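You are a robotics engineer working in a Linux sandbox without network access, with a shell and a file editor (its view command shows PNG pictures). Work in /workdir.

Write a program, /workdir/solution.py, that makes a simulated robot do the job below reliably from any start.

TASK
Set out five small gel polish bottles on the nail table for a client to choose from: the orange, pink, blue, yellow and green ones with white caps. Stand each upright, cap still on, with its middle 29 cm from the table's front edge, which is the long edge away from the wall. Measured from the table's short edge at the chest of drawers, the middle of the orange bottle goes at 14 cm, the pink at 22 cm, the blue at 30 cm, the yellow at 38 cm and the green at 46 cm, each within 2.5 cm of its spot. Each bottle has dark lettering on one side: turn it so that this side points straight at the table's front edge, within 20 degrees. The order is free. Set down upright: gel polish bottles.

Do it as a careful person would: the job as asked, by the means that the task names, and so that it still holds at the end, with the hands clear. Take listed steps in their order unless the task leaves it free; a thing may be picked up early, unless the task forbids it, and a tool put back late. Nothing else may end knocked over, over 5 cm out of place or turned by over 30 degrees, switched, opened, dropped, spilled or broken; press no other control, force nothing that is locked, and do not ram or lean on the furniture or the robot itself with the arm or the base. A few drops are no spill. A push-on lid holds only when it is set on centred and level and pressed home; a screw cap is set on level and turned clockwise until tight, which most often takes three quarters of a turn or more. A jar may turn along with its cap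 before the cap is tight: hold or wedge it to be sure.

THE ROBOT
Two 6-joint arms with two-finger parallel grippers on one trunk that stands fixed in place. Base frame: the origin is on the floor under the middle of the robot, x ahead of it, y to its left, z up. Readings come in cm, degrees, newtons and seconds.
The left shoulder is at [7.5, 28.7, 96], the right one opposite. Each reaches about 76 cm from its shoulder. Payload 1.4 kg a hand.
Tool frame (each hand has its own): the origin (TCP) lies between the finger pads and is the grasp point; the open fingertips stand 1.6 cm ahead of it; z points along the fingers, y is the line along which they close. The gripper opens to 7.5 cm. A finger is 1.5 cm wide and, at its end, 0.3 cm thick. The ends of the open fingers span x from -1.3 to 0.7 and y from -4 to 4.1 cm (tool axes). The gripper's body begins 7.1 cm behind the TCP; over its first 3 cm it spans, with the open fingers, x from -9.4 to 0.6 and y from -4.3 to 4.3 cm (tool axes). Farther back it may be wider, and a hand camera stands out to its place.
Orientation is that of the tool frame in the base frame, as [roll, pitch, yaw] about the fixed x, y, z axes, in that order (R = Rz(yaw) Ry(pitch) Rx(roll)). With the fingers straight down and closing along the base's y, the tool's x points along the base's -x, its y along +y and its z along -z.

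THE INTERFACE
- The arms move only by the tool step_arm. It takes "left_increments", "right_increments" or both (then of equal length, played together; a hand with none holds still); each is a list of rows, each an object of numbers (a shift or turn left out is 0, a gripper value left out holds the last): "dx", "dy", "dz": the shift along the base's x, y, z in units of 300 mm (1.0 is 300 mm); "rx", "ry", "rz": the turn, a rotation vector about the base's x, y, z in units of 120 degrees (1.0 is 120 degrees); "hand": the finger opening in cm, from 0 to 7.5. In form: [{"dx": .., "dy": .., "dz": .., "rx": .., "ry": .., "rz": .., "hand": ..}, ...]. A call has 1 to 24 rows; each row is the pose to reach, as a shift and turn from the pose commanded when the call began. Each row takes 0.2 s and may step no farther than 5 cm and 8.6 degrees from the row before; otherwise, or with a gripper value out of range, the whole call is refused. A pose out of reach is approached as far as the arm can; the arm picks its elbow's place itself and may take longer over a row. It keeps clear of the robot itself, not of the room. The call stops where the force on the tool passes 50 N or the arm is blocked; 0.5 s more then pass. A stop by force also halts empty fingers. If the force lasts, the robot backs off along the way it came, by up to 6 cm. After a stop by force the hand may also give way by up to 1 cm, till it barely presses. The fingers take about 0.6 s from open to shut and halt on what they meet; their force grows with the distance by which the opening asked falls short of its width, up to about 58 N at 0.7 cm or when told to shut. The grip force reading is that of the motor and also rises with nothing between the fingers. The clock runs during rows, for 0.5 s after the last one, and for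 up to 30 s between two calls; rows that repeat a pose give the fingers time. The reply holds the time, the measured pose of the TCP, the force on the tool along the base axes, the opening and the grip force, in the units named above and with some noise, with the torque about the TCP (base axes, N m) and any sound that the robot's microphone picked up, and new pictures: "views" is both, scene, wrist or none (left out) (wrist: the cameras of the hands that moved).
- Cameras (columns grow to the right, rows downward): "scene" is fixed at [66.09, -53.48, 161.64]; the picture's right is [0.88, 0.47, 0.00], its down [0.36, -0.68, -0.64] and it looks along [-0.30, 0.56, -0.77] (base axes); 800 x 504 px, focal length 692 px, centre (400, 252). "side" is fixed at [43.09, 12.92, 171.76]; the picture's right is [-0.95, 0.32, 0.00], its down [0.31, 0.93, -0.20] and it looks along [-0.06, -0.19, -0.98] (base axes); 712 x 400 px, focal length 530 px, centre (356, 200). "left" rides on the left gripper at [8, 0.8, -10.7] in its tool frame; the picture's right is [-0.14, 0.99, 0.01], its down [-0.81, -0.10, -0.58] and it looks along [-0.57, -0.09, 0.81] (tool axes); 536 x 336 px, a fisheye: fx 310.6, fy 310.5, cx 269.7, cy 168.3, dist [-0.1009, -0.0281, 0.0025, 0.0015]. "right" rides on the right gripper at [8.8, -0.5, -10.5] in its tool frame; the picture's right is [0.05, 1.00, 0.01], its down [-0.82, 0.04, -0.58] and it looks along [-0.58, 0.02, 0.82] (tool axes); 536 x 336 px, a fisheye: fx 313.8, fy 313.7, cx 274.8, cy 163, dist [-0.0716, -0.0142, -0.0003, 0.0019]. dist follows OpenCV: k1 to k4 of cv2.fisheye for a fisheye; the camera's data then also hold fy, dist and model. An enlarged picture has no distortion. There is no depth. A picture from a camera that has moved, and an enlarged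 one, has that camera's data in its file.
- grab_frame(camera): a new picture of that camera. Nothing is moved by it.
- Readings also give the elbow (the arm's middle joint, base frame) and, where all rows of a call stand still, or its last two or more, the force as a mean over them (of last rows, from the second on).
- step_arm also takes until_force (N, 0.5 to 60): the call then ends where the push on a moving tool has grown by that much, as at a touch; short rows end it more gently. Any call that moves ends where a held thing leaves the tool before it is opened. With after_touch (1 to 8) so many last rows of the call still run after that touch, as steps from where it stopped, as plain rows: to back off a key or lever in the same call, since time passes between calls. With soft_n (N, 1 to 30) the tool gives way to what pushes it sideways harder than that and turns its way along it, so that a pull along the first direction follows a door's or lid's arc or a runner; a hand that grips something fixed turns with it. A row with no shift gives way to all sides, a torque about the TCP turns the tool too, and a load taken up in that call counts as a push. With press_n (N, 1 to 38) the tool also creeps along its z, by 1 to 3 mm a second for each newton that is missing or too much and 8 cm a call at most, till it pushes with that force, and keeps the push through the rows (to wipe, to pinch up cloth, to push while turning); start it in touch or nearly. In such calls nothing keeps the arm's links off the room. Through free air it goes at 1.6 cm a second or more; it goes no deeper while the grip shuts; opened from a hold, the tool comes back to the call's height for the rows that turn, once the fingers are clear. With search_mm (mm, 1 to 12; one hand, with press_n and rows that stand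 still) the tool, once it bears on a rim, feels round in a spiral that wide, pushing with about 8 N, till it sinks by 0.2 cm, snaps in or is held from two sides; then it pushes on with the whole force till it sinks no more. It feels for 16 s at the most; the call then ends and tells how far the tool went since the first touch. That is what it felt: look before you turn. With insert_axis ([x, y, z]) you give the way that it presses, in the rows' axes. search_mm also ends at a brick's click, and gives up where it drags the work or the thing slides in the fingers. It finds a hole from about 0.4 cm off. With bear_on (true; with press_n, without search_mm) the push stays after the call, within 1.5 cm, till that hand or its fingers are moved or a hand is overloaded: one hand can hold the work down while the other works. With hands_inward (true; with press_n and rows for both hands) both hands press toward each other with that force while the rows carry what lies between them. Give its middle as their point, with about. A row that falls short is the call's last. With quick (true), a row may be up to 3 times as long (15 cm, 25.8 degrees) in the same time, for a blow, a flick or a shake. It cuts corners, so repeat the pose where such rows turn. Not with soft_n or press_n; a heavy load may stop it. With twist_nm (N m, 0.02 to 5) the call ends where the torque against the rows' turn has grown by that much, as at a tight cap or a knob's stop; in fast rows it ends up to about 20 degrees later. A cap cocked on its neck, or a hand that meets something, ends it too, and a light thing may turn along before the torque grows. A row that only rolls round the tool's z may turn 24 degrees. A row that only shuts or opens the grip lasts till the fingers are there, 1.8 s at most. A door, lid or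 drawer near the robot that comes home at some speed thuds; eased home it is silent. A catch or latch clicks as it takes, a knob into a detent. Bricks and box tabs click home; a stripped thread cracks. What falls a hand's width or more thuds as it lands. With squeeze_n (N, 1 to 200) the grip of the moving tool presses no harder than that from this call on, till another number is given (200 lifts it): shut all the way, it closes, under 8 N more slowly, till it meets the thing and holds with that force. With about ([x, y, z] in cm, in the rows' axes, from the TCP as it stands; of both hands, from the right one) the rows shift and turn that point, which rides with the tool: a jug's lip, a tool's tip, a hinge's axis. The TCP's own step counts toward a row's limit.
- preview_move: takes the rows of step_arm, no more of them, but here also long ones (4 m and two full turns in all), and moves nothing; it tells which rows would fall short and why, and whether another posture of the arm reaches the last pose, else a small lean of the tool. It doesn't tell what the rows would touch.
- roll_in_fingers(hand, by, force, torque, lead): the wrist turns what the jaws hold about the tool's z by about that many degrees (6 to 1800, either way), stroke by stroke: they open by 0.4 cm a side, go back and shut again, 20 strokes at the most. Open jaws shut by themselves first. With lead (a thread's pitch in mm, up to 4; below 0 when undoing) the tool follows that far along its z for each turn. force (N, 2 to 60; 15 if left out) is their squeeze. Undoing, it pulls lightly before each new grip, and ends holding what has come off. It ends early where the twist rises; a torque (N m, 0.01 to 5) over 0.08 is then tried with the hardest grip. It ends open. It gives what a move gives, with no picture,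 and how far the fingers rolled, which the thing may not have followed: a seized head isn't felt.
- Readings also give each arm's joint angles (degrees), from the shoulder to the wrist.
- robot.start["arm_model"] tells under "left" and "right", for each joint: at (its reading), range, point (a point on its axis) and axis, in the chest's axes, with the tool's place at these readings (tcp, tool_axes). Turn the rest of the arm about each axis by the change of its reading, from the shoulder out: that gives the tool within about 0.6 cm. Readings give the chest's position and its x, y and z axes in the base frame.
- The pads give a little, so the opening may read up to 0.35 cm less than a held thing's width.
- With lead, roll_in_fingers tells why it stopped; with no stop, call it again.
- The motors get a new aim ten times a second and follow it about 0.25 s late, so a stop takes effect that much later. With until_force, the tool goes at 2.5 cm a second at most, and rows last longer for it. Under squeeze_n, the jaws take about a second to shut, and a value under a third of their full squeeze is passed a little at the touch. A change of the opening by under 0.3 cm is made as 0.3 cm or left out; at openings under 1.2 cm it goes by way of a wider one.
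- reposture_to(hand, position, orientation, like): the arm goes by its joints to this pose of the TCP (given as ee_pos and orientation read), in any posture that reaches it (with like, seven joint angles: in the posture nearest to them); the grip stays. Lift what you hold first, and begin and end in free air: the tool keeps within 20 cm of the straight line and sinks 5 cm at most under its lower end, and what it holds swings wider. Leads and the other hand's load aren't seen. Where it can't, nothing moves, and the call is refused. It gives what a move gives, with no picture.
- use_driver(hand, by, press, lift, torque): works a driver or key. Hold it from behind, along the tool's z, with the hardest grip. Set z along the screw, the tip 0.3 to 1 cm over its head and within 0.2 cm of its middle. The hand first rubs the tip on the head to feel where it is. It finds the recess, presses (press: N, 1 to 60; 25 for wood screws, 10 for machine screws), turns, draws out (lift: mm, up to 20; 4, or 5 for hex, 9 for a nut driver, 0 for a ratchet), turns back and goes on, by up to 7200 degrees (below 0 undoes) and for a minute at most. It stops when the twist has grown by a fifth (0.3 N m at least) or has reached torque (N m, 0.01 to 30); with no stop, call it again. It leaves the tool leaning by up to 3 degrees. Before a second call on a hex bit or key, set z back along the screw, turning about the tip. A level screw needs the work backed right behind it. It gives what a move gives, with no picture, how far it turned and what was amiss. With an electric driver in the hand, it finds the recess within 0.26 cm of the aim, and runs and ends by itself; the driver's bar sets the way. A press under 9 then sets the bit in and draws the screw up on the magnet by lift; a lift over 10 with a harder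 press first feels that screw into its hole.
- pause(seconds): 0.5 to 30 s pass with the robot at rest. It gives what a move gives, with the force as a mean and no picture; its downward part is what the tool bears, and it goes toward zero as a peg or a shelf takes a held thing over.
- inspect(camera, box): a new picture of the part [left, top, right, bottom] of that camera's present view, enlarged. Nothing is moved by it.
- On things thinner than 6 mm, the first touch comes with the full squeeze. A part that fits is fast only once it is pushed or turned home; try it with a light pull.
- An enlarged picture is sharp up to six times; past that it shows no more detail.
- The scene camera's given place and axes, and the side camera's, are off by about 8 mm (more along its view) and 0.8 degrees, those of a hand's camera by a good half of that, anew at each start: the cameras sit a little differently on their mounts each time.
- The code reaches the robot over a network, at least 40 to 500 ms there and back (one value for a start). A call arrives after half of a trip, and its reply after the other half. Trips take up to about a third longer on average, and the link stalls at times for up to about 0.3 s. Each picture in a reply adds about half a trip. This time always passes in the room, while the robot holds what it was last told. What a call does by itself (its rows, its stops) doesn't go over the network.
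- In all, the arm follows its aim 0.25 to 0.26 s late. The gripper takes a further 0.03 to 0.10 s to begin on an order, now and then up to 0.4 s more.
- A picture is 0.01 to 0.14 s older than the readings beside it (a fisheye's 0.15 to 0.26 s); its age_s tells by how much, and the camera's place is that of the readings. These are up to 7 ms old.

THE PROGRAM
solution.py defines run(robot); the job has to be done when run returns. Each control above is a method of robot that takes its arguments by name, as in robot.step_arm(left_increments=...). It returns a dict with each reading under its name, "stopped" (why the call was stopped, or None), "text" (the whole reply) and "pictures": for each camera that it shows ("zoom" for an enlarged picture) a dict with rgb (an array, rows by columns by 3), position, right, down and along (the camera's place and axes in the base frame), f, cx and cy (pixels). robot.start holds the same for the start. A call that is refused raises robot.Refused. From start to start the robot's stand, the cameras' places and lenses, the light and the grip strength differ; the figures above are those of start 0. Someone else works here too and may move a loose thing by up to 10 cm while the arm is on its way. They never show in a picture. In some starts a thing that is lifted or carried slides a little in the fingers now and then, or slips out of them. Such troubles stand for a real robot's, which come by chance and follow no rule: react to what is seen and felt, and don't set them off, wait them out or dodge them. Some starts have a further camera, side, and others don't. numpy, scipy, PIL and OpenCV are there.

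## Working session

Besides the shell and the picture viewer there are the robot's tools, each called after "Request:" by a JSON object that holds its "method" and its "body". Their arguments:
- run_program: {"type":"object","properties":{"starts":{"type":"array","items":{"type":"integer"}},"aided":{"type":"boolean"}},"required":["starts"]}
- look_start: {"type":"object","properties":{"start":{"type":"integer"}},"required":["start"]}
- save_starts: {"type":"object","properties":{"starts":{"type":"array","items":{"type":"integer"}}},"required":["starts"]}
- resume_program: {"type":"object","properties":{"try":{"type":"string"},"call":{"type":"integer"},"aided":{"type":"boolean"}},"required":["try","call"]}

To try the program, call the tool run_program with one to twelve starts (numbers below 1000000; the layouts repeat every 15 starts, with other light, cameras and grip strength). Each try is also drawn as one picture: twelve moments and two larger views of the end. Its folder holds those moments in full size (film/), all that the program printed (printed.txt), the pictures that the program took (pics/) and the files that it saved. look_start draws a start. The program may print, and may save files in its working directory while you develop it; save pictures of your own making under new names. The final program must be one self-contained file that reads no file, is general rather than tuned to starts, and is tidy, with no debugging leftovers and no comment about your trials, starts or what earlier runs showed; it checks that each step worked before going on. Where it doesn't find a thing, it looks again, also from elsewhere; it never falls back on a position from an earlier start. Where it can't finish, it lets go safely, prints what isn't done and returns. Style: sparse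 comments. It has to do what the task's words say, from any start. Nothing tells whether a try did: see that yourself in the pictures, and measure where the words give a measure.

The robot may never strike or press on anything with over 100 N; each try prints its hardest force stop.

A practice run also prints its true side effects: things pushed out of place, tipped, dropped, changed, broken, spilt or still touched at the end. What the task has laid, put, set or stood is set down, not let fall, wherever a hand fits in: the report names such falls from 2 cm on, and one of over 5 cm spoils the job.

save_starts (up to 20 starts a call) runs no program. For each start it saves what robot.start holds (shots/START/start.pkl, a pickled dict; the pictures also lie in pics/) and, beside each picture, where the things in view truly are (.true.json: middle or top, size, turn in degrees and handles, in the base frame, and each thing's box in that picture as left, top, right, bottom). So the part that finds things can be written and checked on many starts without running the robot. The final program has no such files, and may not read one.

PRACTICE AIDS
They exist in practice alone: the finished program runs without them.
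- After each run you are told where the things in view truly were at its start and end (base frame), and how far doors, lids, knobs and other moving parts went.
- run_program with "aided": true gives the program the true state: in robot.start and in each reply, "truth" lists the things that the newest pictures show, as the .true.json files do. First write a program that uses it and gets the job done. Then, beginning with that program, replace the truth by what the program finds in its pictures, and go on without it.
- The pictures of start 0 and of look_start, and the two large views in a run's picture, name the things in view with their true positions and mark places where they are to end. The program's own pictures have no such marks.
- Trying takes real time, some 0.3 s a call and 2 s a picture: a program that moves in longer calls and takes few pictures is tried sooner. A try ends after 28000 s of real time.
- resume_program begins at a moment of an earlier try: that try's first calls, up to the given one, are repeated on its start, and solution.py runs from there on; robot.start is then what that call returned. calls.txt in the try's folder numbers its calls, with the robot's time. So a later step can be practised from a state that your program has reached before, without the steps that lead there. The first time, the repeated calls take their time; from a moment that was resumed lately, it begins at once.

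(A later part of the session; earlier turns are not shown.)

```bash
cd /workdir && sed -n 1,520p solution.py
```

```text
"""Sets out five gel polish bottles in a row, lettering toward the table's front edge.

Lengths are in cm, angles in degrees, places in the robot's base frame.
"""
import contextlib
import itertools
from dataclasses import dataclass, field, replace

import cv2
import numpy as np
from scipy import ndimage
from scipy.optimize import least_squares
from scipy.spatial.transform import Rotation

FROM_FRONT_EDGE = 29.0
FROM_SHORT_EDGE = {"orange": 14.0, "pink": 22.0, "blue": 30.0, "yellow": 38.0, "green": 46.0}
HUES = {"orange": 9, "pink": 341, "blue": 210, "yellow": 50, "green": 153, "purple": 266}

# A bottle of nominal size. The profile holds (height over the body's middle, radius).
PROFILE = np.array([[-1.77, 1.27], [-1.7, 1.31], [0.7, 1.41], [1.44, 1.36], [1.61, 1.28],
                    [1.77, 0.85]])
MIDDLE, RADIUS = 1.8, 1.4

UP = np.array([0.0, 0.0, 1.0])
HANDS = ("left", "right")
FINGERTIP = (0.6, 0.15, 1.6)


# ---------------------------------------------------------------- geometry

def wrap(angle):
    return (angle + 180.0) % 360.0 - 180.0


def norm(vector):
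    return np.linalg.norm(vector, axis=-1)


def unit(vector):
    return vector / norm(vector)[..., None]


def heading(azimuth):
    angle = np.radians(azimuth)
    return np.stack([np.cos(angle), np.sin(angle), np.zeros_like(angle)], axis=-1)


def azimuth_of(vector):
    return np.degrees(np.arctan2(vector[..., 1], vector[..., 0]))


def angle_between(a, b):
    return np.degrees(np.arccos(np.clip(unit(a) @ unit(b), -1, 1)))


def turn(vector):
    return cv2.Rodrigues(np.radians(np.asarray(vector, float)))[0]


def across(axis):
    """Two unit vectors that make a right-handed frame with the axis."""
    first = unit(np.cross(np.eye(3)[np.argmin(np.abs(axis))], axis))
    return np.array([first, np.cross(axis, first)])


def on_level(origin, rays, height):
    return origin + rays * ((height - origin[2]) / np.minimum(rays[..., 2:], -1e-3))


@dataclass
class Table:
    corner: np.ndarray
    inward: float

    def point(self, back, along):
        return self.corner + back * heading(self.inward) + along * heading(self.inward + 90)

    def measure(self, points):
        """Distances from the front edge and from the short edge."""
        return (points - self.corner) @ heading(self.inward + np.array([0.0, 90.0])).T


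# ---------------------------------------------------------------- pictures

class View:
    """A picture with its camera; colours are relative to the pale table top."""

    def __init__(self, camera, picture):
        self.camera = camera
        self.told_origin = np.array(picture["position"], float)
        self.told_axes = np.column_stack([picture[key] for key in ("right", "down", "along")])
        self.correct(np.zeros(6))
        self.focal = np.array([picture["f"], picture.get("fy", picture["f"])])
        self.centre = np.array([picture["cx"], picture["cy"]])
        self.angles = np.linspace(0, 1.25, 1500)
        if picture.get("model") == "fisheye":
            bend = np.polyval([*picture["dist"][::-1], 1], self.angles ** 2)
            self.radii = np.maximum.accumulate(self.angles * bend)
        else:
            self.radii = np.tan(self.angles)

        rgb = np.asarray(picture["rgb"], np.float32)
        self.size = np.array(rgb.shape[1::-1])
        sample = rgb[::3, ::3].reshape(-1, 3)
        paleness = np.where(sample.max(1) < 250, sample.min(1), 0)
        white = np.median(sample[paleness >= np.percentile(paleness, 75)], axis=0)
        self.rgb = cv2.GaussianBlur(rgb, (0, 0), 0.8) / np.maximum(white, 1)
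        self.hue, self.saturation, self.value = cv2.split(cv2.cvtColor(self.rgb, cv2.COLOR_RGB2HSV))

    def correct(self, error):
        """Moves the camera from its given place by a shift and a rotation vector."""
        self.error = np.array(error)
        self.origin = self.told_origin + error[:3]
        self.axes = turn(error[3:]) @ self.told_axes

    def local_rays(self, pixels):
        flat = (np.asarray(pixels, float) - self.centre) / self.focal + 1e-9
        angle = np.interp(norm(flat), self.radii, self.angles)[..., None]
        return np.concatenate([unit(flat) * np.sin(angle), np.cos(angle)], axis=-1)

    def rays(self, pixels):
        return self.local_rays(pixels) @ self.axes.T

    def pixels(self, points):
        local = (points - self.origin) @ self.axes + 1e-9
        angle = np.arctan2(norm(local[..., :2]), local[..., 2])
        radius = np.interp(angle, self.angles, self.radii, right=10.0)[..., None]
        return self.centre + self.focal * unit(local[..., :2]) * radius

    def shows(self, pixels, margin=0):
        return ((pixels >= margin) & (pixels <= self.size - 1 - margin)).all(-1)


def sample(image, pixels):
    return cv2.remap(image, pixels.astype(np.float32), None, cv2.INTER_LINEAR,
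                     borderMode=cv2.BORDER_REPLICATE)


def grow(mask, pixels):
    kernel = cv2.getStructuringElement(cv2.MORPH_ELLIPSE, (2 * pixels + 1,) * 2)
    return cv2.dilate(mask.astype(np.uint8), kernel) > 0


@dataclass
class Fit:
    middle: np.ndarray
    axis: np.ndarray
    misfit: float


@dataclass
class Outline:
    """A bottle's coloured body, as the planes through the camera that touch it."""
    view: View
    colour: str
    local_normals: np.ndarray
    unhidden: float

    @property
    def whole(self):
        return self.unhidden > 0.9

    def gaps(self, axis, size):
        normals = self.local_normals @ self.view.axes.T
        rise = normals @ axis
        lean = np.sqrt(np.maximum(1 - rise ** 2, 0))
        reach = (np.column_stack([rise, lean]) @ (PROFILE * size).T).max(1)
        weights = np.ones(len(reach))
        for _ in range(6):
            weighted = normals.T * weights
            offset = np.linalg.solve(weighted @ normals + 1e-12 * np.eye(3), -weighted @ reach)
            gaps = normals @ offset + reach
            noise = 0.02 + 0.3 * norm(offset) / self.view.focal[0]
            weights = 1 / (1 + (gaps / noise) ** 2)
        return self.view.origin + offset, gaps

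    def fit(self, axis=UP, size=1.0):
        middle, gaps = self.gaps(axis, size)
        return Fit(middle, axis, np.abs(gaps).mean())

    def rough_fit(self):
        """The fit of a standing bottle or, where only that is good, of a lying one."""
        standing = self.fit()
        if standing.misfit < 0.12:
            return standing
        lying = min(map(self.fit, heading(np.arange(0.0, 180.0, 15.0))), key=lambda fit: fit.misfit)
        return lying if lying.misfit < 0.09 else standing

    def fit_leaning(self, axis, size):
        """The fit whose axis is free to lean away from the given one."""
        sideways = across(axis)

        def residuals(lean):
            return np.r_[self.gaps(unit(axis + lean @ sideways), size)[1], 0.05 * lean]

        lean = least_squares(residuals, np.zeros(2), loss="soft_l1", f_scale=0.02, max_nfev=20).x
        return self.fit(unit(axis + lean @ sideways), size)


def trace_outline(view, colour, window, seed):
    hue, saturation, value = view.hue[window], view.saturation[window], view.value[window]
    own_hue = HUES[colour] + np.median(wrap(hue[seed] - HUES[colour]))
    if min(HUES, key=lambda name: abs(wrap(HUES[name] - own_hue))) != colour:
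        return None
    off = np.radians(hue - own_hue)
    likeness = saturation * (np.cos(off) - 2.5 * np.maximum(np.abs(np.sin(off)) - 0.15, 0))
    likeness = np.clip(likeness / np.percentile(saturation[seed], 65), 0, 1) * (value > 0.22)
    zoom = int(np.clip(120 / np.sqrt(seed.sum()), 1, 4))
    inside = cv2.resize(likeness, None, fx=zoom, fy=zoom, interpolation=cv2.INTER_LINEAR) > 0.5
    labels, count = ndimage.label(grow(~grow(~inside, 2), 2))
    if count == 0:
        return None
    overlap = np.bincount(labels[::zoom, ::zoom][seed], minlength=count + 1)
    body = labels == 1 + np.argmax(overlap[1:])
    contour = max(cv2.findContours(body.astype(np.uint8), cv2.RETR_EXTERNAL,
                                   cv2.CHAIN_APPROX_NONE)[0], key=len)
    if body.sum() < 0.3 * cv2.contourArea(cv2.convexHull(contour)):
        return None
    pixels = (contour[:, 0] + 0.5) / zoom - 0.5 + [window[1].start, window[0].start]
    outward = unit(pixels - pixels.mean(0) + 1e-6)
    rays = view.local_rays(pixels + outward * 0.5 / zoom)

    sight = unit(rays.mean(0))
    directions = heading(np.arange(0.0, 360.0, 5.0))[:, :2] @ across(sight)
    extents = (rays / (rays @ sight)[:, None]) @ directions.T
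    touching = extents.argmax(0)
    beyond = pixels[touching] + 4 * outward[touching]
    free = view.shows(beyond) & (sample(view.value, beyond[None])[0] > 0.33)
    bare = free & (sample(view.saturation, beyond[None])[0] < 0.2)
    if bare.mean() < 0.5:
        return None
    normals = unit(directions - extents.max(0)[:, None] * sight)
    return Outline(view, colour, normals[free], free.mean())


def find_outlines(view, colour):
    """All patches of this colour that have about the shape of a bottle's body."""
    near_hue = np.abs(wrap(view.hue - HUES[colour])) < 22
    coloured = near_hue & (view.saturation > 0.15) & (view.value > 0.3)
    labels, _ = ndimage.label(grow(~grow(~coloured, 1), 1))
    outlines = []
    for label, box in enumerate(ndimage.find_objects(labels), 1):
        window = tuple(slice(max(part.start - 8, 0), part.stop + 8) for part in box)
        seed = labels[window] == label
        outline = trace_outline(view, colour, window, seed) if seed.sum() > 40 else None
        if outline and outline.rough_fit().misfit < 0.25:
            outlines.append(outline)
    return outlines


def table_top_mask(view, places):
    """The smooth pale area on which the bottles stand."""
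    smooth = np.log(cv2.GaussianBlur(view.rgb, (0, 0), 0.9) + 0.1)
    slope = np.hypot(*np.gradient(smooth.mean(2)))
    flat = (slope < 0.014) & (view.saturation < 0.14) & (view.value > 0.45)
    labels, count = ndimage.label(~grow(~flat, 2))
    ring = heading(np.arange(0.0, 360.0, 20.0))
    pixels = view.pixels(np.concatenate([place + 4.5 * ring for place in places]))
    columns, rows = pixels[view.shows(pixels)].astype(int).T
    votes = np.bincount(labels[rows, columns], minlength=count + 1)
    votes[0] = 0
    return grow((votes > max(2, 0.2 * votes.max()))[labels], 2)


def strongest_line(points, inward, places):
    """Of the lines that have all places on their inner side, the one through most points."""
    best = np.zeros(len(points), bool)
    for normal in heading(inward + np.arange(-25, 25, 0.5)):
        depth = points @ normal
        ordered = np.sort(depth[depth < (places @ normal).min() - 0.5])
        if len(ordered):
            counts = np.searchsorted(ordered, ordered + 0.5) - np.arange(len(ordered))
            if counts.max() > best.sum():
                best = np.abs(depth - ordered[counts.argmax()] - 0.25) <= 0.25
    return best


def find_edges(view, top, places):
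    """Camera rays to points on the table's front edge (0) and on its short edge (1)."""
    height = places[0, 2]
    rows, columns = np.nonzero(top & grow(~top, 1))
    pixels = np.column_stack([columns, rows]).astype(float)
    down, right = np.gradient(cv2.GaussianBlur(top.astype(np.float32), (0, 0), 3))
    outward = -unit(np.column_stack([right[rows, columns], down[rows, columns]]) + 1e-9)
    if len(pixels) < 50:
        return {}

    steps = np.arange(-1.0, 5.1, 0.25)
    strips = pixels[:, None] + steps[:, None] * outward[:, None]
    drop = -np.gradient(sample(view.rgb.min(2), strips), steps, axis=1)
    weights = np.maximum(drop - 0.6 * drop.max(1, keepdims=True), 0) + 1e-9
    pixels += outward * (weights @ steps / weights.sum(1))[:, None]
    points = on_level(view.origin, view.rays(pixels), height)
    sideways = outward[:, ::-1] * [1, -1]
    facing = azimuth_of(on_level(view.origin, view.rays(pixels + sideways), height) - points) + 90
    usable = (drop.max(1) > 0.012) & (norm(points - places.mean(0)) < 55) & view.shows(pixels, 6)
    usable &= view.local_rays(pixels)[:, 2] > 0.55

    edges = {}
    for edge, inward in enumerate((0.0, 90.0)):
        chosen = points[usable & (np.abs(wrap(facing - inward)) < 35)]
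        line = chosen[strongest_line(chosen, inward, places)]
        if len(line) < 40:
            continue
        middle = line.mean(0)
        direction = np.linalg.svd(line - middle, full_matrices=False)[2][0]
        ends = np.percentile((line - middle) @ direction, [5, 50, 95])
        if ends[-1] - ends[0] > 8:
            edges[edge] = unit(middle + ends[:, None] * direction - view.origin) @ view.axes
    return edges


# ---------------------------------------------------------------- mapping

@dataclass
class Sighting:
    """What one picture shows: outlines and camera rays by colour, the bare top and its edges."""
    view: View
    outlines: dict = field(default_factory=dict)
    rays: dict = field(default_factory=dict)
    edges: dict = field(default_factory=dict)
    top: np.ndarray = None

    def place(self, colour, height):
        return on_level(self.view.origin, self.view.axes @ self.rays[colour], height)

    def shows_bare(self, points):
        if self.top is None:
            return np.zeros(len(points), bool)
        pixels = self.view.pixels(points)
        return self.view.shows(pixels) & (sample(self.top.view(np.uint8), pixels[None])[0] > 0)


def sight(view, height=None):
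    """Finds the bottles within the arms' range; the table's height is used where known."""
    sighting = Sighting(view)
    feet = []
    for colour in HUES:
        found = []
        for outline in find_outlines(view, colour):
            fit = outline.rough_fit()
            ray = fit.middle - view.origin
            place = fit.middle if height is None else on_level(view.origin, ray, height + MIDDLE)
            oddness = abs(np.log(norm(ray) / norm(place - view.origin)))
            if 15 < place[0] < 75 and abs(place[1]) < 60 and 50 < place[2] < 100 and oddness < 0.25:
                found.append((fit.misfit + oddness / 2, outline, ray, place))
        if found:
            _, outline, ray, place = min(found, key=lambda item: item[0])
            sighting.outlines[colour] = outline
            sighting.rays[colour] = unit(ray) @ view.axes
            feet.append(place[2] - MIDDLE)
    if feet:
        level = np.median(feet)
        places = [sighting.place(colour, level + MIDDLE) - MIDDLE * UP for colour in sighting.rays]
        sighting.top = table_top_mask(view, places)
        sighting.edges = find_edges(view, sighting.top, np.array(places))
    return sighting


def rough_height(sightings):
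    feet = [outline.fit().middle[2] - MIDDLE
            for sighting in sightings for outline in sighting.outlines.values()]
    return np.median(feet) if feet else None


def rough_table(sightings, height):
    lines = [[on_level(s.view.origin, s.edges[edge] @ s.view.axes.T, height)
              for s in sightings if edge in s.edges] for edge in (0, 1)]
    if not all(lines):
        return None
    inward = np.median([wrap(2 * azimuth_of(line[-1] - line[0]) - 180) / 2 for line in lines[0]])
    table = Table(height * UP, inward)
    offsets = [np.median([table.measure(line[1])[edge] for line in lines[edge]]) for edge in (0, 1)]
    return Table(table.point(*offsets), inward)


def soften(errors):
    """Keeps a wrong detection from pulling much on a fit."""
    squared = np.sum(errors ** 2, axis=-1, keepdims=True) / 4 + 1e-12
    return errors * np.sqrt(np.log1p(squared) / squared)


def adjust(moments, table):
    """Fits the table, the bottles and the cameras' errors to all sightings at once.

    The sightings of one moment share the bottles' places. The views are left corrected.
    """
    cameras, bottles, links = {}, {}, []
    for moment, sightings in enumerate(moments):
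        for s in sightings:
            key = (s.view.camera, moment if s.view.camera in HANDS else None)
            cameras.setdefault(key, len(cameras))
            for colour in s.rays:
                place = s.place(colour, table.corner[2] + MIDDLE)
                bottles.setdefault((moment, colour), []).append(place[:2])
            seen = [list(bottles).index((moment, colour)) for colour in s.rays]
            doubt = np.array([[1.0 if o.whole else 4.0] for o in s.outlines.values()])
            links.append((s, cameras[key], seen, np.array(list(s.rays.values())), doubt))
    spread = np.ravel([[0.6] * 3 + [2.5] * 3 if camera in HANDS else [0.8] * 3 + [0.6] * 3
                       for camera, _ in cameras])
    first_bottle = 4 + len(spread)

    def residuals(values, noise):
        trial = Table(values[:3], values[3])
        errors = values[4:first_bottle]
        places = values[first_bottle:].reshape(-1, 2)
        parts = [errors / spread]
        for s, camera, seen, rays, doubt in links:
            view = s.view
            view.correct(errors[6 * camera:6 * camera + 6])
            if seen:
                found = on_level(view.origin, rays @ view.axes.T, values[2] + MIDDLE)[:, :2]
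                parts.append(soften((found - places[seen]) / (noise * doubt)).ravel())
            for edge, edge_rays in s.edges.items():
                found = on_level(view.origin, edge_rays @ view.axes.T, values[2])
                parts.append(soften(trial.measure(found)[:, edge] / (1.5 * noise)))
        return np.concatenate(parts)

    values = np.concatenate([table.corner, [table.inward], np.zeros(len(spread)),
                             *(np.median(places, axis=0) for places in bottles.values())])
    for noise in (1.0, 0.3, 0.08):
        values = least_squares(residuals, values, args=(noise,), ftol=1e-3, max_nfev=15).x
    residuals(values, 1.0)
    return Table(values[:3], values[3])


# ---------------------------------------------------------------- close looks

def fit_size(outline, middle, axis=UP):
    """The bottle's size against the nominal one, given where it is."""
    origin = outline.view.origin
    return norm(middle - origin) / norm(outline.fit(axis).middle - origin)


def cap_contrast(outline, axis):
    """How much the brightness varies across the place where this axis puts the cap."""
    view, middle = outline.view, outline.fit(axis).middle
    aside = np.cross(axis, unit(middle - view.origin))
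    along, out = np.mgrid[2.8:4.4:0.2, -1.4:1.5:0.1][..., None]
    pixels = view.pixels(middle + along * axis + out * unit(aside))
    pale = (sample(view.saturation, pixels) < 0.2) & (sample(view.value, pixels) > 0.33)
    profile = np.median(sample(view.value, pixels), axis=0)
    return np.abs(np.diff(profile)).sum() * (norm(aside) * pale.mean()) ** 4


def lying_axis(outlines):
    """The way the cap points if the outlines are those of a lying bottle, else None."""
    def misfit(axis):
        return sum(outline.fit(axis).misfit for outline in outlines)

    coarse = min(np.arange(0.0, 360.0, 10.0), key=lambda azimuth: misfit(heading(azimuth)))
    axis = min(heading(coarse + np.arange(-8.0, 9.0, 2.0)), key=misfit)
    if misfit(axis) > 0.8 * misfit(UP):
        return None
    return max((axis, -axis), key=lambda way: sum(cap_contrast(o, way) for o in outlines))


def unwrap_ink(view, fit, size, azimuths):
    """Where the body's wall bears dark print: rows are heights, columns the azimuths."""
    outward = heading(azimuths)
    outward = unit(outward - np.outer(outward @ fit.axis, fit.axis))
    heights = np.arange(-1.25, 1.25, 0.025)[:, None, None]
    points = fit.middle + size * (RADIUS * outward + heights * fit.axis)
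    wall = sample(view.value, view.pixels(points))
    ground = cv2.morphologyEx(wall, cv2.MORPH_CLOSE, np.ones((27, 5), np.uint8))
    ink = cv2.GaussianBlur(1 - wall / np.maximum(ground, 0.05), (0, 0), 0.7)
    return ink - np.median(ink)


def print_lines(view, fit, size, azimuths):
    """The first and last column of each line of print on this part of the body's wall."""
    ink = unwrap_ink(view, fit, size, azimuths)
    spaced = np.pad(ink > 0.09, ((0, 0), (20, 20))).astype(np.uint8)
    joined = cv2.morphologyEx(spaced, cv2.MORPH_CLOSE, np.ones((1, 15), np.uint8))[:, 20:-20]
    labels, _ = ndimage.label(joined, np.ones((3, 3)))
    return [(columns.start, columns.stop - 1)
            for label, (rows, columns) in enumerate(ndimage.find_objects(labels), 1)
            if 0 < rows.start < min(rows.stop - 4, 0.75 * len(ink))
            and ink[labels == label].sum() > 6]


def read_lettering(view, fit, size, half_width=None):
    """The azimuth to which the lettering points and its half width, each None if not seen.

    All lines of print are centred on the label, so one that is seen from end to end gives
    the middle. Where all run out of sight, the middle is a guess unless the width is known.
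    """
    limit, usual_half_width = 74, 42
    if angle_between(view.origin - fit.middle, fit.axis) < 22:
        return None, None
    toward_camera = azimuth_of(view.origin - fit.middle)
    lines = print_lines(view, fit, size, toward_camera + np.arange(-limit, limit + 1.0))
    if not lines:
        return None, None
    first, last = np.array(lines).T - limit
    entire = (first > 10 - limit) & (last < limit - 10) & (last - first > 22)
    if entire.any():
        middle = np.average((first + last)[entire] / 2, weights=(last - first)[entire])
        half = max(middle - first.min(), last.max() - middle)
        ends = np.clip([middle - half, middle + half], -limit, limit)
        if np.abs(ends - [first.min(), last.max()]).max() < 16:
            return toward_camera + middle, half
    side = 1 if first.min() + last.max() > 0 else -1
    near_end = first.min() if side > 0 else last.max()
    middle = near_end + side * (half_width or usual_half_width)
    sure = abs(middle) < 80 and max(-first.min(), last.max()) > limit - 16
    return toward_camera + middle, half_width if sure else None


def find_fingertip(view, tip, along):
    """The pixel of the dark finger's end, which is expected near the given place."""
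    expected, behind = view.pixels(np.array([tip, tip - 2 * along]))
    forward = unit(expected - behind)
    ahead, aside = np.mgrid[-55:45:0.25, -40:40:0.25]
    grid = expected + ahead[..., None] * forward + aside[..., None] * forward[::-1] * [1, -1]
    value = sample(view.value, grid)
    grey = value * sample(view.saturation, grid) < 0.1
    black, white = np.percentile(value[0], 5), np.percentile(value, 70)
    for share in (0.45, 0.32, 0.22):
        dark = grey & (value < black + share * (white - black))
```

```bash
cd /workdir && sed -n 520,900p solution.py
```

```text
        dark = grey & (value < black + share * (white - black))
        labels, count = ndimage.label(grow(~grow(~dark, 5), 5))
        rooted = np.bincount(labels[0], minlength=count + 1)[1:]
        if not rooted.any():
            break
        finger = labels == 1 + rooted.argmax()
        end = ahead[finger].max()
        widths = np.array([np.ptp(aside[finger & (ahead > end - back)]) for back in (8, 20)])
        if end < 43 and (widths > [5, 10]).all() and (widths < [14, 25]).all():
            return grid[finger & (ahead > end - 1.5)].mean(0)
    return None


def camera_shift(view, position, axes, width):
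    """How far the hand's camera sits from its given place (tool axes), by the fingertips."""
    rows, sides = [], []
    for side in (-1, 1):
        tip = position + axes @ [FINGERTIP[0], side * (width / 2 + FINGERTIP[1]), FINGERTIP[2]]
        pixel = find_fingertip(view, tip, axes[:, 2])
        if pixel is None:
            return None
        normals = across(view.rays(pixel))
        rows.append(normals @ axes)
        sides.append(normals @ (tip - view.origin))
    rows, sides = np.concatenate(rows), np.concatenate(sides)
    shift = np.linalg.lstsq(rows, sides, rcond=None)[0]
    return shift if norm(shift) < 2.3 and norm(rows @ shift - sides) < 0.08 else None


# ---------------------------------------------------------------- planning
# A pose is (x, y, z, azimuth, tilt): the fingers close level and lean from straight down
# toward the azimuth.

PAD_MIDDLE = np.array([-0.5, 0.0, 0.0])
CAMERA = np.array([8.6, 0.0, -10.8])
GRIP_HEIGHT = 6.25
OPENING = 4.6
LIFT = 1.1
CLEAR_HEIGHT = 10.8


@dataclass
class Bottle:
    middle: np.ndarray
    axis: np.ndarray
    facing: float = None
    exact: bool = False

    @property
    def upright(self):
        return self.axis[2] > 0.7

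    def balls(self):
        shape = np.array([[-0.6, 1.6], [0.7, 1.6], [3.0, 1.0], [4.3, 1.05]])
        return np.column_stack([self.middle + shape[:, :1] * self.axis, shape[:, 1]])


@dataclass
class Move:
    side: str
    pick: np.ndarray
    place: np.ndarray
    detour: np.ndarray
    result: Bottle
    cost: float


def hand_axes(poses):
    ahead, tilt = heading(poses[..., 3]), np.radians(poses[..., 4:5])
    z = np.sin(tilt) * ahead - np.cos(tilt) * UP
    y = np.cross(UP, ahead)
    return np.stack([np.cross(y, z), y, z], axis=-1)


def shifted(poses, shift):
    poses = np.array(poses, float)
    poses[..., :3] += shift
    return poses


def at_height(poses, height):
    return shifted(poses, (height - poses[..., 2:3]) * UP)


def hover(poses, table_height):
    """The pose above a grip from which the hand clears all bottles and sees this one."""
    return at_height(shifted(poses, -1.5 * heading(poses[..., 3])), table_height + CLEAR_HEIGHT)


def carry_route(pick, place, detour):
    """A low route, so that a bottle that slips has no way to fall."""
    height = np.maximum(pick[..., 2:3], place[..., 2:3]) + LIFT
    start, end = at_height(pick, height), at_height(place, height)
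    return [start, shifted((start + end) / 2, detour), end]


def allow_for_slide(pose, before, now):
    """The pose that puts a bottle that has moved in the fingers where this pose would have."""
    pivot = wrap(azimuth_of(now.axis[[2, 0]]) - azimuth_of(before.axis[[2, 0]]))
    tilted = pose + [0, 0, 0, 0, pivot if abs(pivot) > 8 else 0]
    return shifted(tilted, hand_axes(pose) @ before.middle - hand_axes(tilted) @ now.middle)


def along_route(route, steps):
    return np.concatenate([np.linspace(a, b, steps) for a, b in zip(route, route[1:])])


def reach_margin(side, poses):
    """How far the poses lie inside the arm's range: in cm of stretch, or 4 degrees of a joint."""
    upper_arm, forearm, elbow_bend, wrist_link = 26.4, 25.22, 13.8, 7.4
    axes = hand_axes(poses)
    base = np.array([6.0, 30.0 if side == "left" else -30.0, 96.0])
    wrist = poses[..., :3] + axes @ [-4.4, 0.0, -16.63] - base
    outward = unit(wrist * [1, 1, 0])
    x, z = axes[..., 0], axes[..., 2]
    pitch = np.arctan2(np.sum(z * outward, -1), z[..., 2]) % (2 * np.pi)
    swing = np.degrees(np.arcsin(np.sum(z * np.cross(UP, outward), -1)))
    hinge = np.sin(pitch)[..., None] * UP - np.cos(pitch)[..., None] * outward
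    roll = np.degrees(np.arccos(np.clip(-np.sum(hinge * x, -1), -1, 1)))
    out = norm(wrist[..., :2]) - 2.0 - wrist_link * np.sin(pitch)
    rise = wrist[..., 2] - wrist_link * np.cos(pitch)
    stretch = np.hypot(out, rise)
    cosine = (stretch ** 2 - upper_arm ** 2 - forearm ** 2) / (2 * upper_arm * forearm)
    bend = np.arccos(np.clip(cosine, -1, 1))
    shoulder = np.arctan2(out, rise) - np.arctan2(forearm * np.sin(bend),
                                                  upper_arm + forearm * np.cos(bend))
    joints = [88 - np.abs(np.degrees(pitch - shoulder - bend)), 75 - np.abs(swing), 118 - roll,
              165 - elbow_bend - np.degrees(bend)]
    return np.minimum(upper_arm + forearm - stretch, np.min(joints, axis=0) / 4)


def hand_balls():
    """Balls (x, y, z, radius in the tool frame) that cover the open hand and its camera."""
    half = OPENING / 2
    one_side = np.array([[-0.3, half + 0.1, 0.9, 0.7], [-0.3, half + 0.2, -0.6, 1.0],
                         [-0.8, half + 0.8, -2.6, 1.6], [-1.2, half + 1.8, -5.2, 2.2],
                         [-4.5, half + 1.0, -6.0, 2.4], [-8.0, 3.0, -8.3, 2.0]])
    camera = [[*CAMERA, 2.2], [5.0, 0.0, -11.2, 1.3], [2.0, 0.0, -11.5, 1.3]]
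    return np.concatenate([one_side, one_side * [1, -1, 1, 1], camera])


def hand_clearance(poses, obstacles, table_height):
    """The least gap from the hand to the obstacles, the table top and the robot's trunk."""
    balls = hand_balls()
    centres = poses[..., None, :3] + np.einsum("...ij,kj->...ki", hand_axes(poses), balls[:, :3])
    gaps = np.where(balls[:, 2] < -4, centres[..., 2] - table_height, np.inf)
    gaps = np.minimum(gaps, np.maximum(centres[..., 0] - 15.0, centres[..., 2] - 94.0))
    for obstacle in obstacles:
        gaps = np.minimum(gaps, norm(centres - obstacle[:3]) - obstacle[3])
    angular_doubt = 0.06 * norm(balls[:, :3])
    return (gaps - balls[:, 3] - angular_doubt).min(-1)


def view_blocked(poses, middle, obstacles):
    """How deep the obstacles reach into the hand camera's view of the body at this place."""
    line = np.linspace(poses[:, :3] + hand_axes(poses) @ CAMERA, middle, 12, axis=1)
    gaps = norm(line[:, :, None] - obstacles[:, :3]) - obstacles[:, 3]
    return (np.linspace(0, 1.5 * RADIUS, 12)[:, None] - gaps).max(axis=(1, 2), initial=0)


def grip_poses(bottle, angles, size):
    point = bottle.middle + size * (GRIP_HEIGHT - MIDDLE) * bottle.axis
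    poses = np.column_stack([np.tile(point, (len(angles), 1)), angles])
    return shifted(poses, (0 if bottle.upright else 0.8) * UP - hand_axes(poses) @ PAD_MIDDLE)


def grip_choices(bottle, result, size):
    """All pairs of poses that take the bottle by its cap and leave it as in the result."""
    if bottle.upright:
        spin = wrap(result.facing - bottle.facing)
        spins = {spin, spin - np.sign(spin) * 360} if abs(spin) > 150 else {spin}
        angles = [(a, t, a + s, t)
                  for a in range(-150, 151, 5) for t in range(10, 51, 5) for s in spins]
    else:
        cap = azimuth_of(bottle.axis)
        if result.upright:
            angles = [(wrap(cap + flip), sign * t, a, sign * (t - 90)) for a in range(-170, 171, 10)
                      for t in (35, 40, 45) for flip, sign in ((180, 1), (0, -1))]
        else:
            spin = wrap(azimuth_of(result.axis) - cap)
            angles = [(wrap(cap + flip), t, wrap(cap + flip) + spin, t)
                      for flip in (0, 180) for t in range(-20, 41, 5)]
    angles = np.array(angles, float)
    return grip_poses(bottle, angles[:, :2], size), grip_poses(result, angles[:, 2:], size)


def plan_move(bottle, result, others, table_height, size):
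    """The easiest single pick and place that gives the result, or None."""
    obstacles = np.reshape([other.balls() for other in others], (-1, 4))

    def load_gap(middles):
        gaps = norm(middles[..., None, :2] - obstacles[:, :2]) - obstacles[:, 3]
        return gaps.min(initial=np.inf) - RADIUS * (1 if bottle.upright else 2)

    all_picks, all_places = grip_choices(bottle, result, size)
    if load_gap(result.middle) < 1.2:
        return None
    aside = heading(azimuth_of(result.middle - bottle.middle) + 90)
    moves = []
    for bow, side in itertools.product((0, 2, -2, 4, -4, 6, -6, 9, -9), HANDS):
        detour = bow * aside
        halfway = (bottle.middle + result.middle) / 2 + detour
        track = along_route([bottle.middle, halfway, result.middle], 12)
        squeeze = max(min(2.0, load_gap(track[[0, -1]])) - load_gap(track), 0)
        route_cost = 0.3 * abs(bow) + 4 * squeeze
        too_tight = squeeze > 0.1 and load_gap(track) < 0.9
        if too_tight or any(move.cost < route_cost for move in moves):
            continue
        fits = np.minimum(reach_margin(side, all_picks), reach_margin(side, all_places)) > 1.5
        if not fits.any():
            continue
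        picks, places = all_picks[fits], all_places[fits]
        poses = np.concatenate([along_route([hover(picks, table_height), picks], 4),
                                along_route(carry_route(picks, places, detour), 8),
                                along_route([places, hover(places, table_height)], 4)])
        margin = reach_margin(side, poses).min(0)
        gap = hand_clearance(poses, obstacles, table_height).min(0)
        blocked = sum(view_blocked(pose, bottle.middle, obstacles)
                      for pose in (hover(picks, table_height), picks))
        strain = abs(picks[:, 4] - 25) / 25 + abs(picks[:, 3]) / 120 + abs(places[:, 3]) / 60
        cost = (route_cost + strain + 4 * blocked
                + 0.6 * np.maximum(5 - margin, 0) + 1.5 * np.maximum(2.5 - gap, 0))
        cost[(margin < 1.5) | (gap < 0.3)] = np.inf
        best = cost.argmin()
        if np.isfinite(cost[best]):
            moves.append(Move(side, picks[best], places[best], detour, result, cost[best]))
    return min(moves, key=lambda move: move.cost, default=None)


# ---------------------------------------------------------------- the robot

class Setback(Exception):
    """A step did not work; the job goes on with a new look at the table."""


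class Arm:
    """One arm, steered by the difference between the wanted pose and its readings."""

    def __init__(self, robot, side, readings):
        self.robot, self.side, self.readings = robot, side, readings
        view = View(side, readings["pictures"][side])
        self.mount = (view.origin - self.position) @ self.axes, self.axes.T @ view.axes
        self.camera_shifts = []
        self.calibrate(view)

    @property
    def position(self):
        return np.array(self.readings[f"{self.side}_ee_pos"], float)

    @property
    def axes(self):
        angles = self.readings[f"{self.side}_orientation"]
        return Rotation.from_euler("xyz", angles, degrees=True).as_matrix()

    @property
    def width(self):
        return self.readings[f"{self.side}_width"]

    @property
    def pose(self):
        _, y, z = self.axes.T
        azimuth = wrap(azimuth_of(y) - 90)
        return np.r_[self.position, azimuth, np.degrees(np.arctan2(z @ heading(azimuth), -z[2]))]

    @property
    def camera_error(self):
        shift = np.median(self.camera_shifts, axis=0) if self.camera_shifts else np.zeros(3)
        return np.r_[self.axes @ shift, 0, 0, 0]

    def relative(self, bottle):
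        """The bottle in the tool frame, its lettering counted from the hand's azimuth."""
        facing = None if bottle.facing is None else bottle.facing - self.pose[3]
        return Bottle((bottle.middle - self.position) @ self.axes, bottle.axis @ self.axes, facing)

    def calibrate(self, view):
        shift = camera_shift(view, self.position, self.axes, self.width)
        if shift is not None:
            self.camera_shifts.append(shift)

    def place_camera(self, view):
        view.origin = self.position + self.axes @ self.mount[0]
        view.axes = self.axes @ self.mount[1]

    def steps_to(self, poses):
        turns = Rotation.from_matrix(hand_axes(poses) @ self.axes.T).as_rotvec(degrees=True)
        return np.column_stack([poses[:, :3] - self.position, turns])

    def rows(self, steps, **extra):
        scaled = np.asarray(steps, float) / [30, 30, 30, 120, 120, 120]
        names = ("dx", "dy", "dz", "rx", "ry", "rz")
        rows = [dict(zip(names, row), **extra) for row in scaled.tolist()]
        return {f"{self.side}_increments": rows}

    def play(self, rows, **options):
        reply = self.robot.step_arm(**rows, **options)
        self.readings.update(reply)
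        if reply["stopped"]:
            raise Setback(f"the {self.side} arm stopped: {reply['stopped']}")

    def can_follow(self, route):
        reply = self.robot.preview_move(**self.rows(self.steps_to(along_route(route, 3))))
        return "would fall short" not in reply["text"]

    def move(self, goal, pace=3.0):
        """Goes to the pose at so many cm a row, checking the readings after each leg."""
        def rows_between(a, b):
            return int(np.ceil(max(norm((b - a)[:3]) / pace, norm((b - a)[3:]) / 6, 1)))

        start = self.pose
        legs = int(np.ceil(rows_between(start, goal) / 18))
        for end in np.linspace(start, goal, legs + 1)[1:]:
            count = int(np.clip(rows_between(self.pose, end), 2, 23))
            steps = self.steps_to(np.linspace(self.pose, end, count + 1))
            steps -= np.linspace(1, 0, count + 1)[:, None] * steps[0]
            self.play(self.rows([*steps[1:], steps[-1]]))

    def settle(self, goal, within):
        for _ in range(2):
            if norm(goal[:3] - self.position) > within:
                self.move(goal, pace=1.0)

    def open(self, width):
        for _ in range(3):
            if abs(self.width - width) < 0.4:
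                return
            self.play(self.rows(np.zeros((3, 6)), hand=width))
        raise Setback(f"the {self.side} hand did not open")

    def shut(self):
        self.play(self.rows(np.zeros((6, 6)), hand=0.0), squeeze_n=20)

    def lower_to_touch(self, goal):
        """Sinks toward the pose and on, till the height stops following the command."""
        stalled = 0.0
        for _ in range(30):
            before = self.position[2]
            sink = float(np.clip(0.6 * (before - goal[2] - 0.3), 0.35, 2.0))
            step = 0.6 * self.steps_to(goal[None])[0]
            step[2] = -sink
            self.play(self.rows([step / 2, step, step]))
            stalled = stalled + sink if before - self.position[2] < 0.35 * sink else 0.0
            near = self.position[2] < goal[2] + 0.6
            if stalled > (0.6 if near else 3.0) or self.position[2] < goal[2] - 1.8:
                break
        if stalled > 1.0:
            self.play(self.rows([[0, 0, stalled - 0.7, 0, 0, 0]] * 2))


# ---------------------------------------------------------------- the job

class Job:
    # Poses of the left hand for looking at the table, heights over its top; mirrored for the right.
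    LOOKOUTS = np.array([[27, 27, 26, -25, 18], [29, 15, 26, 0, 4], [28, 40, 24, -45, 22],
                         [36, 20, 28, -15, 14]], float)

    def __init__(self, robot):
        self.robot = robot
        readings = dict(robot.start)
        self.arms = {side: Arm(robot, side, readings) for side in HANDS}
        pictures = robot.start["pictures"]
        self.lenses = {camera: View(camera, picture) for camera, picture in pictures.items()}
        self.moments = []
        self.sightings = []
        self.table = None
        self.height = None
        self.bottles = {}
        self.set_down = None
        self.sizes = []
        self.label_widths = {}
        self.attempts = dict.fromkeys(FROM_SHORT_EDGE, 0)
        self.take_in([View(camera, picture) for camera, picture in pictures.items()])

    @property
    def size(self):
        return float(np.median(self.sizes)) if self.sizes else 1.0

    # ---- looking

    def take_in(self, views):
        """Adds pictures of one moment to the map and returns their sightings."""
        if self.height is None:
```

```bash
cd /workdir && sed -n 900,1300p solution.py
```

```text
        if self.height is None:
            self.height = rough_height([sight(view) for view in views])
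        if self.height is None:
            return []
        sightings = [sight(view, self.height) for view in views]
        moments = self.moments + [sightings]
        if len(self.moments) < 2 or not self.edges_known():
            self.moments = moments
            self.table = rough_table(sum(moments, []), self.height)
        if self.table is None:
            return []
        self.table = adjust(moments, self.table)
        self.height = self.table.corner[2]
        return sightings

    def edges_known(self):
        """Whether at least two pictures agree with the map on each of the two edges."""
        def agrees(s, edge):
            points = on_level(s.view.origin, s.edges[edge] @ s.view.axes.T, self.height)
            return np.abs(self.table.measure(points)[:, edge]).max() < 0.6

        return self.table is not None and all(
            sum(edge in s.edges and agrees(s, edge) for s in sum(self.moments, [])) >= 2
            for edge in (0, 1))

    def park(self, lookout=0):
        for side, arm in self.arms.items():
            pose = self.LOOKOUTS[lookout] * (1 if side == "left" else np.array([1, -1, 1, -1, 1]))
            pose[2] = arm.position[2] if self.height is None else pose[2] + self.height
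            if norm((pose - arm.pose)[:3]) > 3:
                arm.move(pose, pace=4.0)

    def grab(self, camera):
        return View(camera, self.robot.grab_frame(camera=camera)["pictures"][camera])

    def enlarge(self, view, error, colour, middle, margin):
        """The outline of the bottle nearest to this place in an enlarged picture, or None."""
        circle = heading(np.arange(0.0, 360.0, 30.0))[:, :2] @ across(unit(middle - view.origin))
        rim = np.clip(view.pixels(middle + margin * circle), 0, view.size).astype(int)
        low, high = rim.min(0), rim.max(0)
        if (high - low).min() < 16:
            return None
        reply = self.robot.inspect(camera=view.camera, box=low.tolist() + high.tolist())
        zoom = View(view.camera, reply["pictures"]["zoom"])
        zoom.correct(error)
        outlines = [outline for outline in find_outlines(zoom, colour)
                    if 0.65 < fit_size(outline, middle) < 1.5]
        return min(outlines, key=lambda outline: norm(outline.fit().middle - middle), default=None)

    def look_closely(self, arm, colour, middle, margin=4.0):
        lens = self.lenses[arm.side]
        arm.place_camera(lens)
        return self.enlarge(lens, arm.camera_error, colour, middle, margin)

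    def locate(self, colour):
        """The bottle's middle and the sightings that agree on it."""
        seen = [s for s in self.sightings if colour in s.rays]
        if not seen:
            return None, []
        places = np.array([s.place(colour, self.height + MIDDLE) for s in seen])
        weights = np.array([(1.0 if s.outlines[colour].whole else 0.2)
                            / (0.05 + s.outlines[colour].rough_fit().misfit) for s in seen])
        close = norm(places[:, None] - places) < 1.5
        agreed = close[np.argmax(close @ weights)]
        middle = np.average(places[agreed], axis=0, weights=weights[agreed])
        return middle, list(itertools.compress(seen, agreed))

    def read(self, outline, fit):
        """Where the lettering points (None if unseen) and whether that is more than a guess."""
        facing, half_width = read_lettering(outline.view, fit, self.size,
                                            self.label_widths.get(outline.colour))
        exact = half_width is not None and outline.unhidden > 0.75 and fit.misfit < 0.04
        if exact:
            self.label_widths.setdefault(outline.colour, half_width)
        return facing, exact

    def examine(self, colour, middle, sightings):
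        """Finds out from enlarged pictures how a bottle stands and where its lettering points."""
        bottle = Bottle(middle, UP)
        outlines = {s.view.camera: s.outlines[colour] for s in sightings}
        for s in sorted(sightings, key=lambda s: norm(s.view.origin - middle)):
            outline = self.enlarge(s.view, s.view.error, colour, middle, 4.5)
            if outline is None:
                continue
            outlines[s.view.camera] = outline
            fit = outline.fit(UP, self.size)
            if fit.misfit < 0.06 and lying_axis([outline]) is None:
                facing, exact = self.read(outline, fit)
                if exact:
                    self.sizes.append(fit_size(outline, middle))
                    return Bottle(middle, UP, facing, True)
                if bottle.facing is None:
                    bottle.facing = facing
        axis = lying_axis(list(outlines.values()))
        return bottle if axis is None else Bottle(middle - (MIDDLE - RADIUS) * UP, axis)

    def survey(self):
        """Brings the map up to date, looking from further places while something is missing."""
        bottles = {}
        still_to_look = {colour: set(HANDS) for colour in HUES}
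        for lookout in range(len(self.LOOKOUTS)):
            self.park(lookout)
            self.sightings = self.take_in([self.grab(camera) for camera in self.lenses])
            for colour in HUES:
                middle, seen = self.locate(colour)
                if not seen:
                    continue
                known = bottles.get(colour) or self.bottles.get(colour)
                leeway = 2.0 if colour == self.set_down else 0.8
                unmoved = known and norm((known.middle - middle)[:2]) < leeway
                if unmoved and known.facing is not None:
                    bottles[colour] = replace(known, middle=middle)
                elif colour in FROM_SHORT_EDGE:
                    bottles[colour] = self.examine(colour, middle, seen)
                else:
                    bottles[colour] = Bottle(middle, UP)
                still_to_look[colour] -= {s.view.camera for s in seen if s.outlines[colour].whole}
                if bottles[colour].facing is not None:
                    still_to_look[colour].clear()
            if self.edges_known() and not any(still_to_look[colour] for colour in FROM_SHORT_EDGE):
                break
        self.bottles, self.set_down = bottles, None
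        self.park()

    # ---- deciding

    def goal(self, colour):
        spot = self.table.point(FROM_FRONT_EDGE, FROM_SHORT_EDGE[colour])
        return Bottle(spot + MIDDLE * UP, UP, self.table.inward + 180)

    def fault(self, colour, distance=1.2, angle=9.0):
        """What is still wrong with this bottle, or None."""
        bottle = self.bottles.get(colour)
        if bottle is None:
            return "was not found"
        goal = self.goal(colour)
        if not bottle.upright:
            return "lies on its side"
        if norm((bottle.middle - goal.middle)[:2]) > distance:
            return "is not on its spot"
        if not bottle.exact or abs(wrap(bottle.facing - goal.facing)) > angle:
            return "does not show its lettering to the front"
        return None

    def plan(self, colour, bottle, result, ignore_others=False):
        others = [] if ignore_others else [b for name, b in self.bottles.items() if name != colour]
        return plan_move(bottle, result, others, self.height, self.size)

    def direct_move(self, colour):
        bottle = self.bottles[colour]
        if bottle.upright and bottle.facing is not None:
            return self.plan(colour, bottle, self.goal(colour))
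        return None

    def free_spots(self, bottle):
        """Places in front of the row that are seen to be bare, the nearest first."""
        own = np.r_[bottle.middle[:2], self.height]
        circle = heading(np.arange(0.0, 360.0, 30.0))
        patch = np.concatenate([circle, 2.2 * circle])

        def bare(spot):
            seen = np.any([s.shows_bare(spot + patch) for s in self.sightings], axis=0)
            return (seen | (norm(spot + patch - own) < 3.5)).all()

        spots = itertools.starmap(self.table.point,
                                  itertools.product((10, 15, 20), range(10, 51, 5)))
        return sorted(filter(bare, [own, *spots]), key=lambda spot: norm(spot - own))

    def preparing_move(self, colour):
        """A move to a free place, after which the bottle is easier to bring to its spot."""
        bottle, goal = self.bottles[colour], self.goal(colour)
        spots = self.free_spots(bottle)
        only_waiting = bottle.facing is not None and self.plan(colour, bottle, goal, True)
        if bottle.upright:
            if bottle.facing is None:
                # Lettering that the hands' cameras can't see points away from them.
                bottle = Bottle(bottle.middle, UP, self.table.inward)
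            spin = wrap(goal.facing - bottle.facing)
            results = [Bottle(spot + MIDDLE * UP, UP, bottle.facing + share * spin)
                       for spot in spots for share in (0.65, 0.35)]
        else:
            results = [Bottle(spot + MIDDLE * UP, UP) for spot in spots]
            results += [Bottle(spot + RADIUS * UP, heading(azimuth))
                        for spot in spots for azimuth in (180.0, 120.0, -120.0)]
        moves = []
        for result in results:
            move = self.plan(colour, bottle, result)
            if move is None:
                continue
            aim = goal if bottle.upright else Bottle(result.middle + (MIDDLE - RADIUS) * UP, UP)
            if bottle.upright == result.upright and not self.plan(colour, result, aim, True):
                move.cost += 20 + 0.2 * norm(result.middle - goal.middle)
            move.cost += 0 if result.upright else 10
            moves.append(move)
            if sum(move.cost < 20 for move in moves) >= 8:
                break
        best = min(moves, key=lambda move: move.cost, default=None)
        return replace(best, cost=best.cost + 40) if best and only_waiting else best

    def choose(self):
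        """The next bottle and its move, or None if nothing more can be done."""
        open_colours = [colour for colour, attempts in self.attempts.items()
                        if colour in self.bottles and attempts < 12 and self.fault(colour)]
        for planner in (self.direct_move, self.preparing_move):
            choices = [(colour, planner(colour)) for colour in open_colours]
            choices = [(colour, move) for colour, move in choices if move]
            choices.sort(key=lambda choice: choice[1].cost + self.attempts[choice[0]])
            for colour, move in choices:
                route = [hover(move.pick, self.height), move.pick,
                         *carry_route(move.pick, move.place, move.detour), move.place]
                if self.arms[move.side].can_follow(route):
                    return colour, move
        return None

    # ---- handling

    def check_unmoved(self, bottles):
        """Makes sure by the scene camera that no bottle has been moved since the survey."""
        view = self.grab("scene")
        view.correct(next(s.view.error for s in self.sightings if s.view.camera == "scene"))
        sighting = sight(view, self.height)
        for colour, outline in sighting.outlines.items():
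            known = bottles.get(colour)
            if known and outline.whole and outline.rough_fit().misfit < 0.07:
                if 2.0 < norm(sighting.place(colour, known.middle[2]) - known.middle) < 13.0:
                    raise Setback(f"the {colour} bottle has been moved")

    def ready_hand(self, arm):
        """Calibrates the hand's camera, with the fingertips against changing backgrounds."""
        for width in (7.5, 6.0, 3.3, OPENING):
            if len(arm.camera_shifts) < 3:
                arm.open(width)
                arm.calibrate(self.grab(arm.side))
        arm.open(OPENING)

    def find_near(self, arm, colour, bottle, leeway):
        """The outline and middle of a bottle as this hand sees it."""
        outline = self.look_closely(arm, colour, bottle.middle, 3.0 + 0.7 * leeway)
        fit = outline and outline.fit(bottle.axis, self.size)
        if not fit or fit.misfit > 0.09 or norm(fit.middle - bottle.middle) > leeway:
            raise Setback(f"the {colour} bottle is not where it was expected")
        return outline, fit.middle

    def look_from_above(self, arm, colour, bottle, move):
        """Brings the open hand over the bottle; returns the bottle as this hand sees it.

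        The arm's readings may be off by some centimetres, so it lines up from higher above.
        """
        above = hover(move.pick, self.height)
        arm.move(shifted(above, 4.5 * UP), pace=4.0)
        self.ready_hand(arm)
        _, middle = self.find_near(arm, colour, bottle, 5.0)
        self.check_unmoved({**self.bottles, colour: bottle})
        above = shifted(above, middle - bottle.middle)
        arm.move(above, pace=1.5)
        arm.settle(above, 0.7)
        outline, middle = self.find_near(arm, colour, replace(bottle, middle=middle), 2.0)
        if bottle.upright:
            facing, exact = self.read(outline, outline.fit_leaning(UP, self.size))
            if facing is not None and (exact or not bottle.exact):
                return Bottle(middle, UP, facing, exact)
        return replace(bottle, middle=middle)

    def close_in(self, arm, colour, bottle, angles):
        """Brings the open fingers round the cap; returns the bottle as last seen."""
        by_touch = (0.0 if bottle.upright else 2.0) * UP
        for visit in range(6):
            aim = shifted(grip_poses(bottle, [angles], self.size)[0], by_touch)
            miss = (aim[:3] - arm.position) @ turn(aim[3] * UP)
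            if np.abs(miss).max() < 0.22 + 0.06 * visit and miss[2] < 0.3:
                if by_touch.any():
                    arm.lower_to_touch(shifted(aim, -by_touch))
                return bottle
            arm.move(aim, pace=1.0)
            arm.settle(aim, 0.25)
            bottle = replace(bottle, middle=self.find_near(arm, colour, bottle, 1.5)[1])
        raise Setback(f"the fingers did not get round the {colour} cap")

    def holds(self, arm):
        return 1.0 < arm.width / self.size < 2.2

    def in_hand(self, arm, colour, expected):
        """How the bottle sits in the fingers, relative to the hand."""
        if not self.holds(arm):
            raise Setback(f"the {colour} cap is not in the fingers")
        outline = self.look_closely(arm, colour, arm.position + arm.axes @ expected.middle, 4.5)
        fit = outline and outline.fit_leaning(arm.axes @ expected.axis, self.size)
        if not fit or fit.misfit > 0.06:
            return expected
        facing, exact = self.read(outline, fit) if fit.axis[2] > 0.95 else (None, False)
        held = arm.relative(Bottle(fit.middle, fit.axis, facing, exact))
        return held if exact else replace(held, facing=expected.facing)

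    def carry(self, arm, colour, held, place, detour):
        """Carries the bottle in short legs and lowers it onto the table; returns where it is.

        The cap tapers, so a slide shows in the opening. A small one is allowed for; after a
        long one a hanging bottle is set down at once, to be gripped anew.
        """
        route = carry_route(arm.pose, place, detour)
        legs = [route[0], route[0]]
        for a, b in zip(route, route[1:]):
            count = int(max(norm((b - a)[:3]) / 3.5, norm((b - a)[3:]) / 30)) + 1
            legs.extend(np.linspace(a, b, count + 1)[1:])
        # The joints' friction holds back part of the lift till the arm swings out.
        legs[2] = shifted(legs[2], -0.6 * UP)
        now, width = held, arm.width
        for leg, pose in enumerate(legs, 1):
            arm.move(allow_for_slide(pose, held, now), pace=1.0)
            if abs(arm.width - width) > 0.025 or leg == len(legs):
                now, width = self.in_hand(arm, colour, now), arm.width
                if (held.middle - now.middle) @ now.axis > 0.9 and (arm.axes @ now.axis)[2] > 0.95:
                    print(f"The {colour} bottle slid in the fingers and is set down.")
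                    place = at_height(pose, place[2])
                    break
        arm.lower_to_touch(allow_for_slide(place, held, now))
        return arm.position + arm.axes @ now.middle

    def let_go(self, arm):
        arm.open(OPENING)
        arm.move(shifted(hover(arm.pose, self.height), UP), pace=1.2)

    def clear_hands(self):
        """Sets down whatever is still held and raises the hands above the bottles."""
        for arm in self.arms.values():
            if self.table is None or arm.position[2] > self.height + CLEAR_HEIGHT + 2:
                continue
            if self.holds(arm):
                arm.lower_to_touch(at_height(arm.pose, self.height + RADIUS + 1))
            if arm.position[2] < self.height + CLEAR_HEIGHT - 1.5 or arm.width < OPENING - 1:
                self.let_go(arm)
            arm.move(shifted(hover(arm.pose, self.height), 4.5 * UP))

    def carry_out(self, colour, move):
        arm = self.arms[move.side]
        planned = self.bottles.pop(colour)
        seen = self.look_from_above(arm, colour, planned, move)
        if seen.facing is not None:
            self.bottles[colour] = replace(seen, middle=planned.middle)
            as_planned = planned.facing is not None and abs(wrap(seen.facing - planned.facing)) < 15
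            if not (as_planned and self.fault(colour)):
                return
            del self.bottles[colour]

        seen = self.close_in(arm, colour, seen, move.pick[3:])
        self.check_unmoved(self.bottles)
        arm.shut()
        held = self.in_hand(arm, colour, arm.relative(seen))
        place = move.place.copy()
        if planned.facing is not None:
            place[3] += np.clip(wrap(planned.facing - move.pick[3] - held.facing), -15, 15)
        arm_error = seen.middle - planned.middle
        place[:3] = move.result.middle + arm_error - hand_axes(place) @ held.middle
        middle = self.carry(arm, colour, held, place, move.detour)
        self.let_go(arm)

        if move.result.upright:
            outline, _ = self.find_near(arm, colour, Bottle(middle, UP), 2.0)
            facing, exact = self.read(outline, outline.fit_leaning(UP, self.size))
            if exact:
                self.bottles[colour] = Bottle(move.result.middle, UP, facing, True)
                self.set_down = colour

    def work(self):
        setbacks = 0
        while setbacks < 6:
            try:
                self.clear_hands()
                self.survey()
                choice = self.table and self.choose()
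                if choice is None:
                    return
                self.attempts[choice[0]] += 1
                self.carry_out(*choice)
                setbacks = 0
            except (Setback, self.robot.Refused) as setback:
                print(f"Looking again: {setback}.")
                setbacks += 1
        with contextlib.suppress(Setback, self.robot.Refused):
            self.clear_hands()
            self.survey()

    def report(self):
        if self.table is None:
            print("Not done: the table's corner and the bottles were not found.")
            return
        faults = {colour: self.fault(colour, 2.5, 20.0) for colour in FROM_SHORT_EDGE}
        for colour, fault in faults.items():
            if fault:
                print(f"Not done: the {colour} bottle {fault}.")
        if not any(faults.values()):
            print("All five bottles stand on their spots with the lettering to the front.")


def run(robot):
    job = Job(robot)
    job.work()
    job.report()
```

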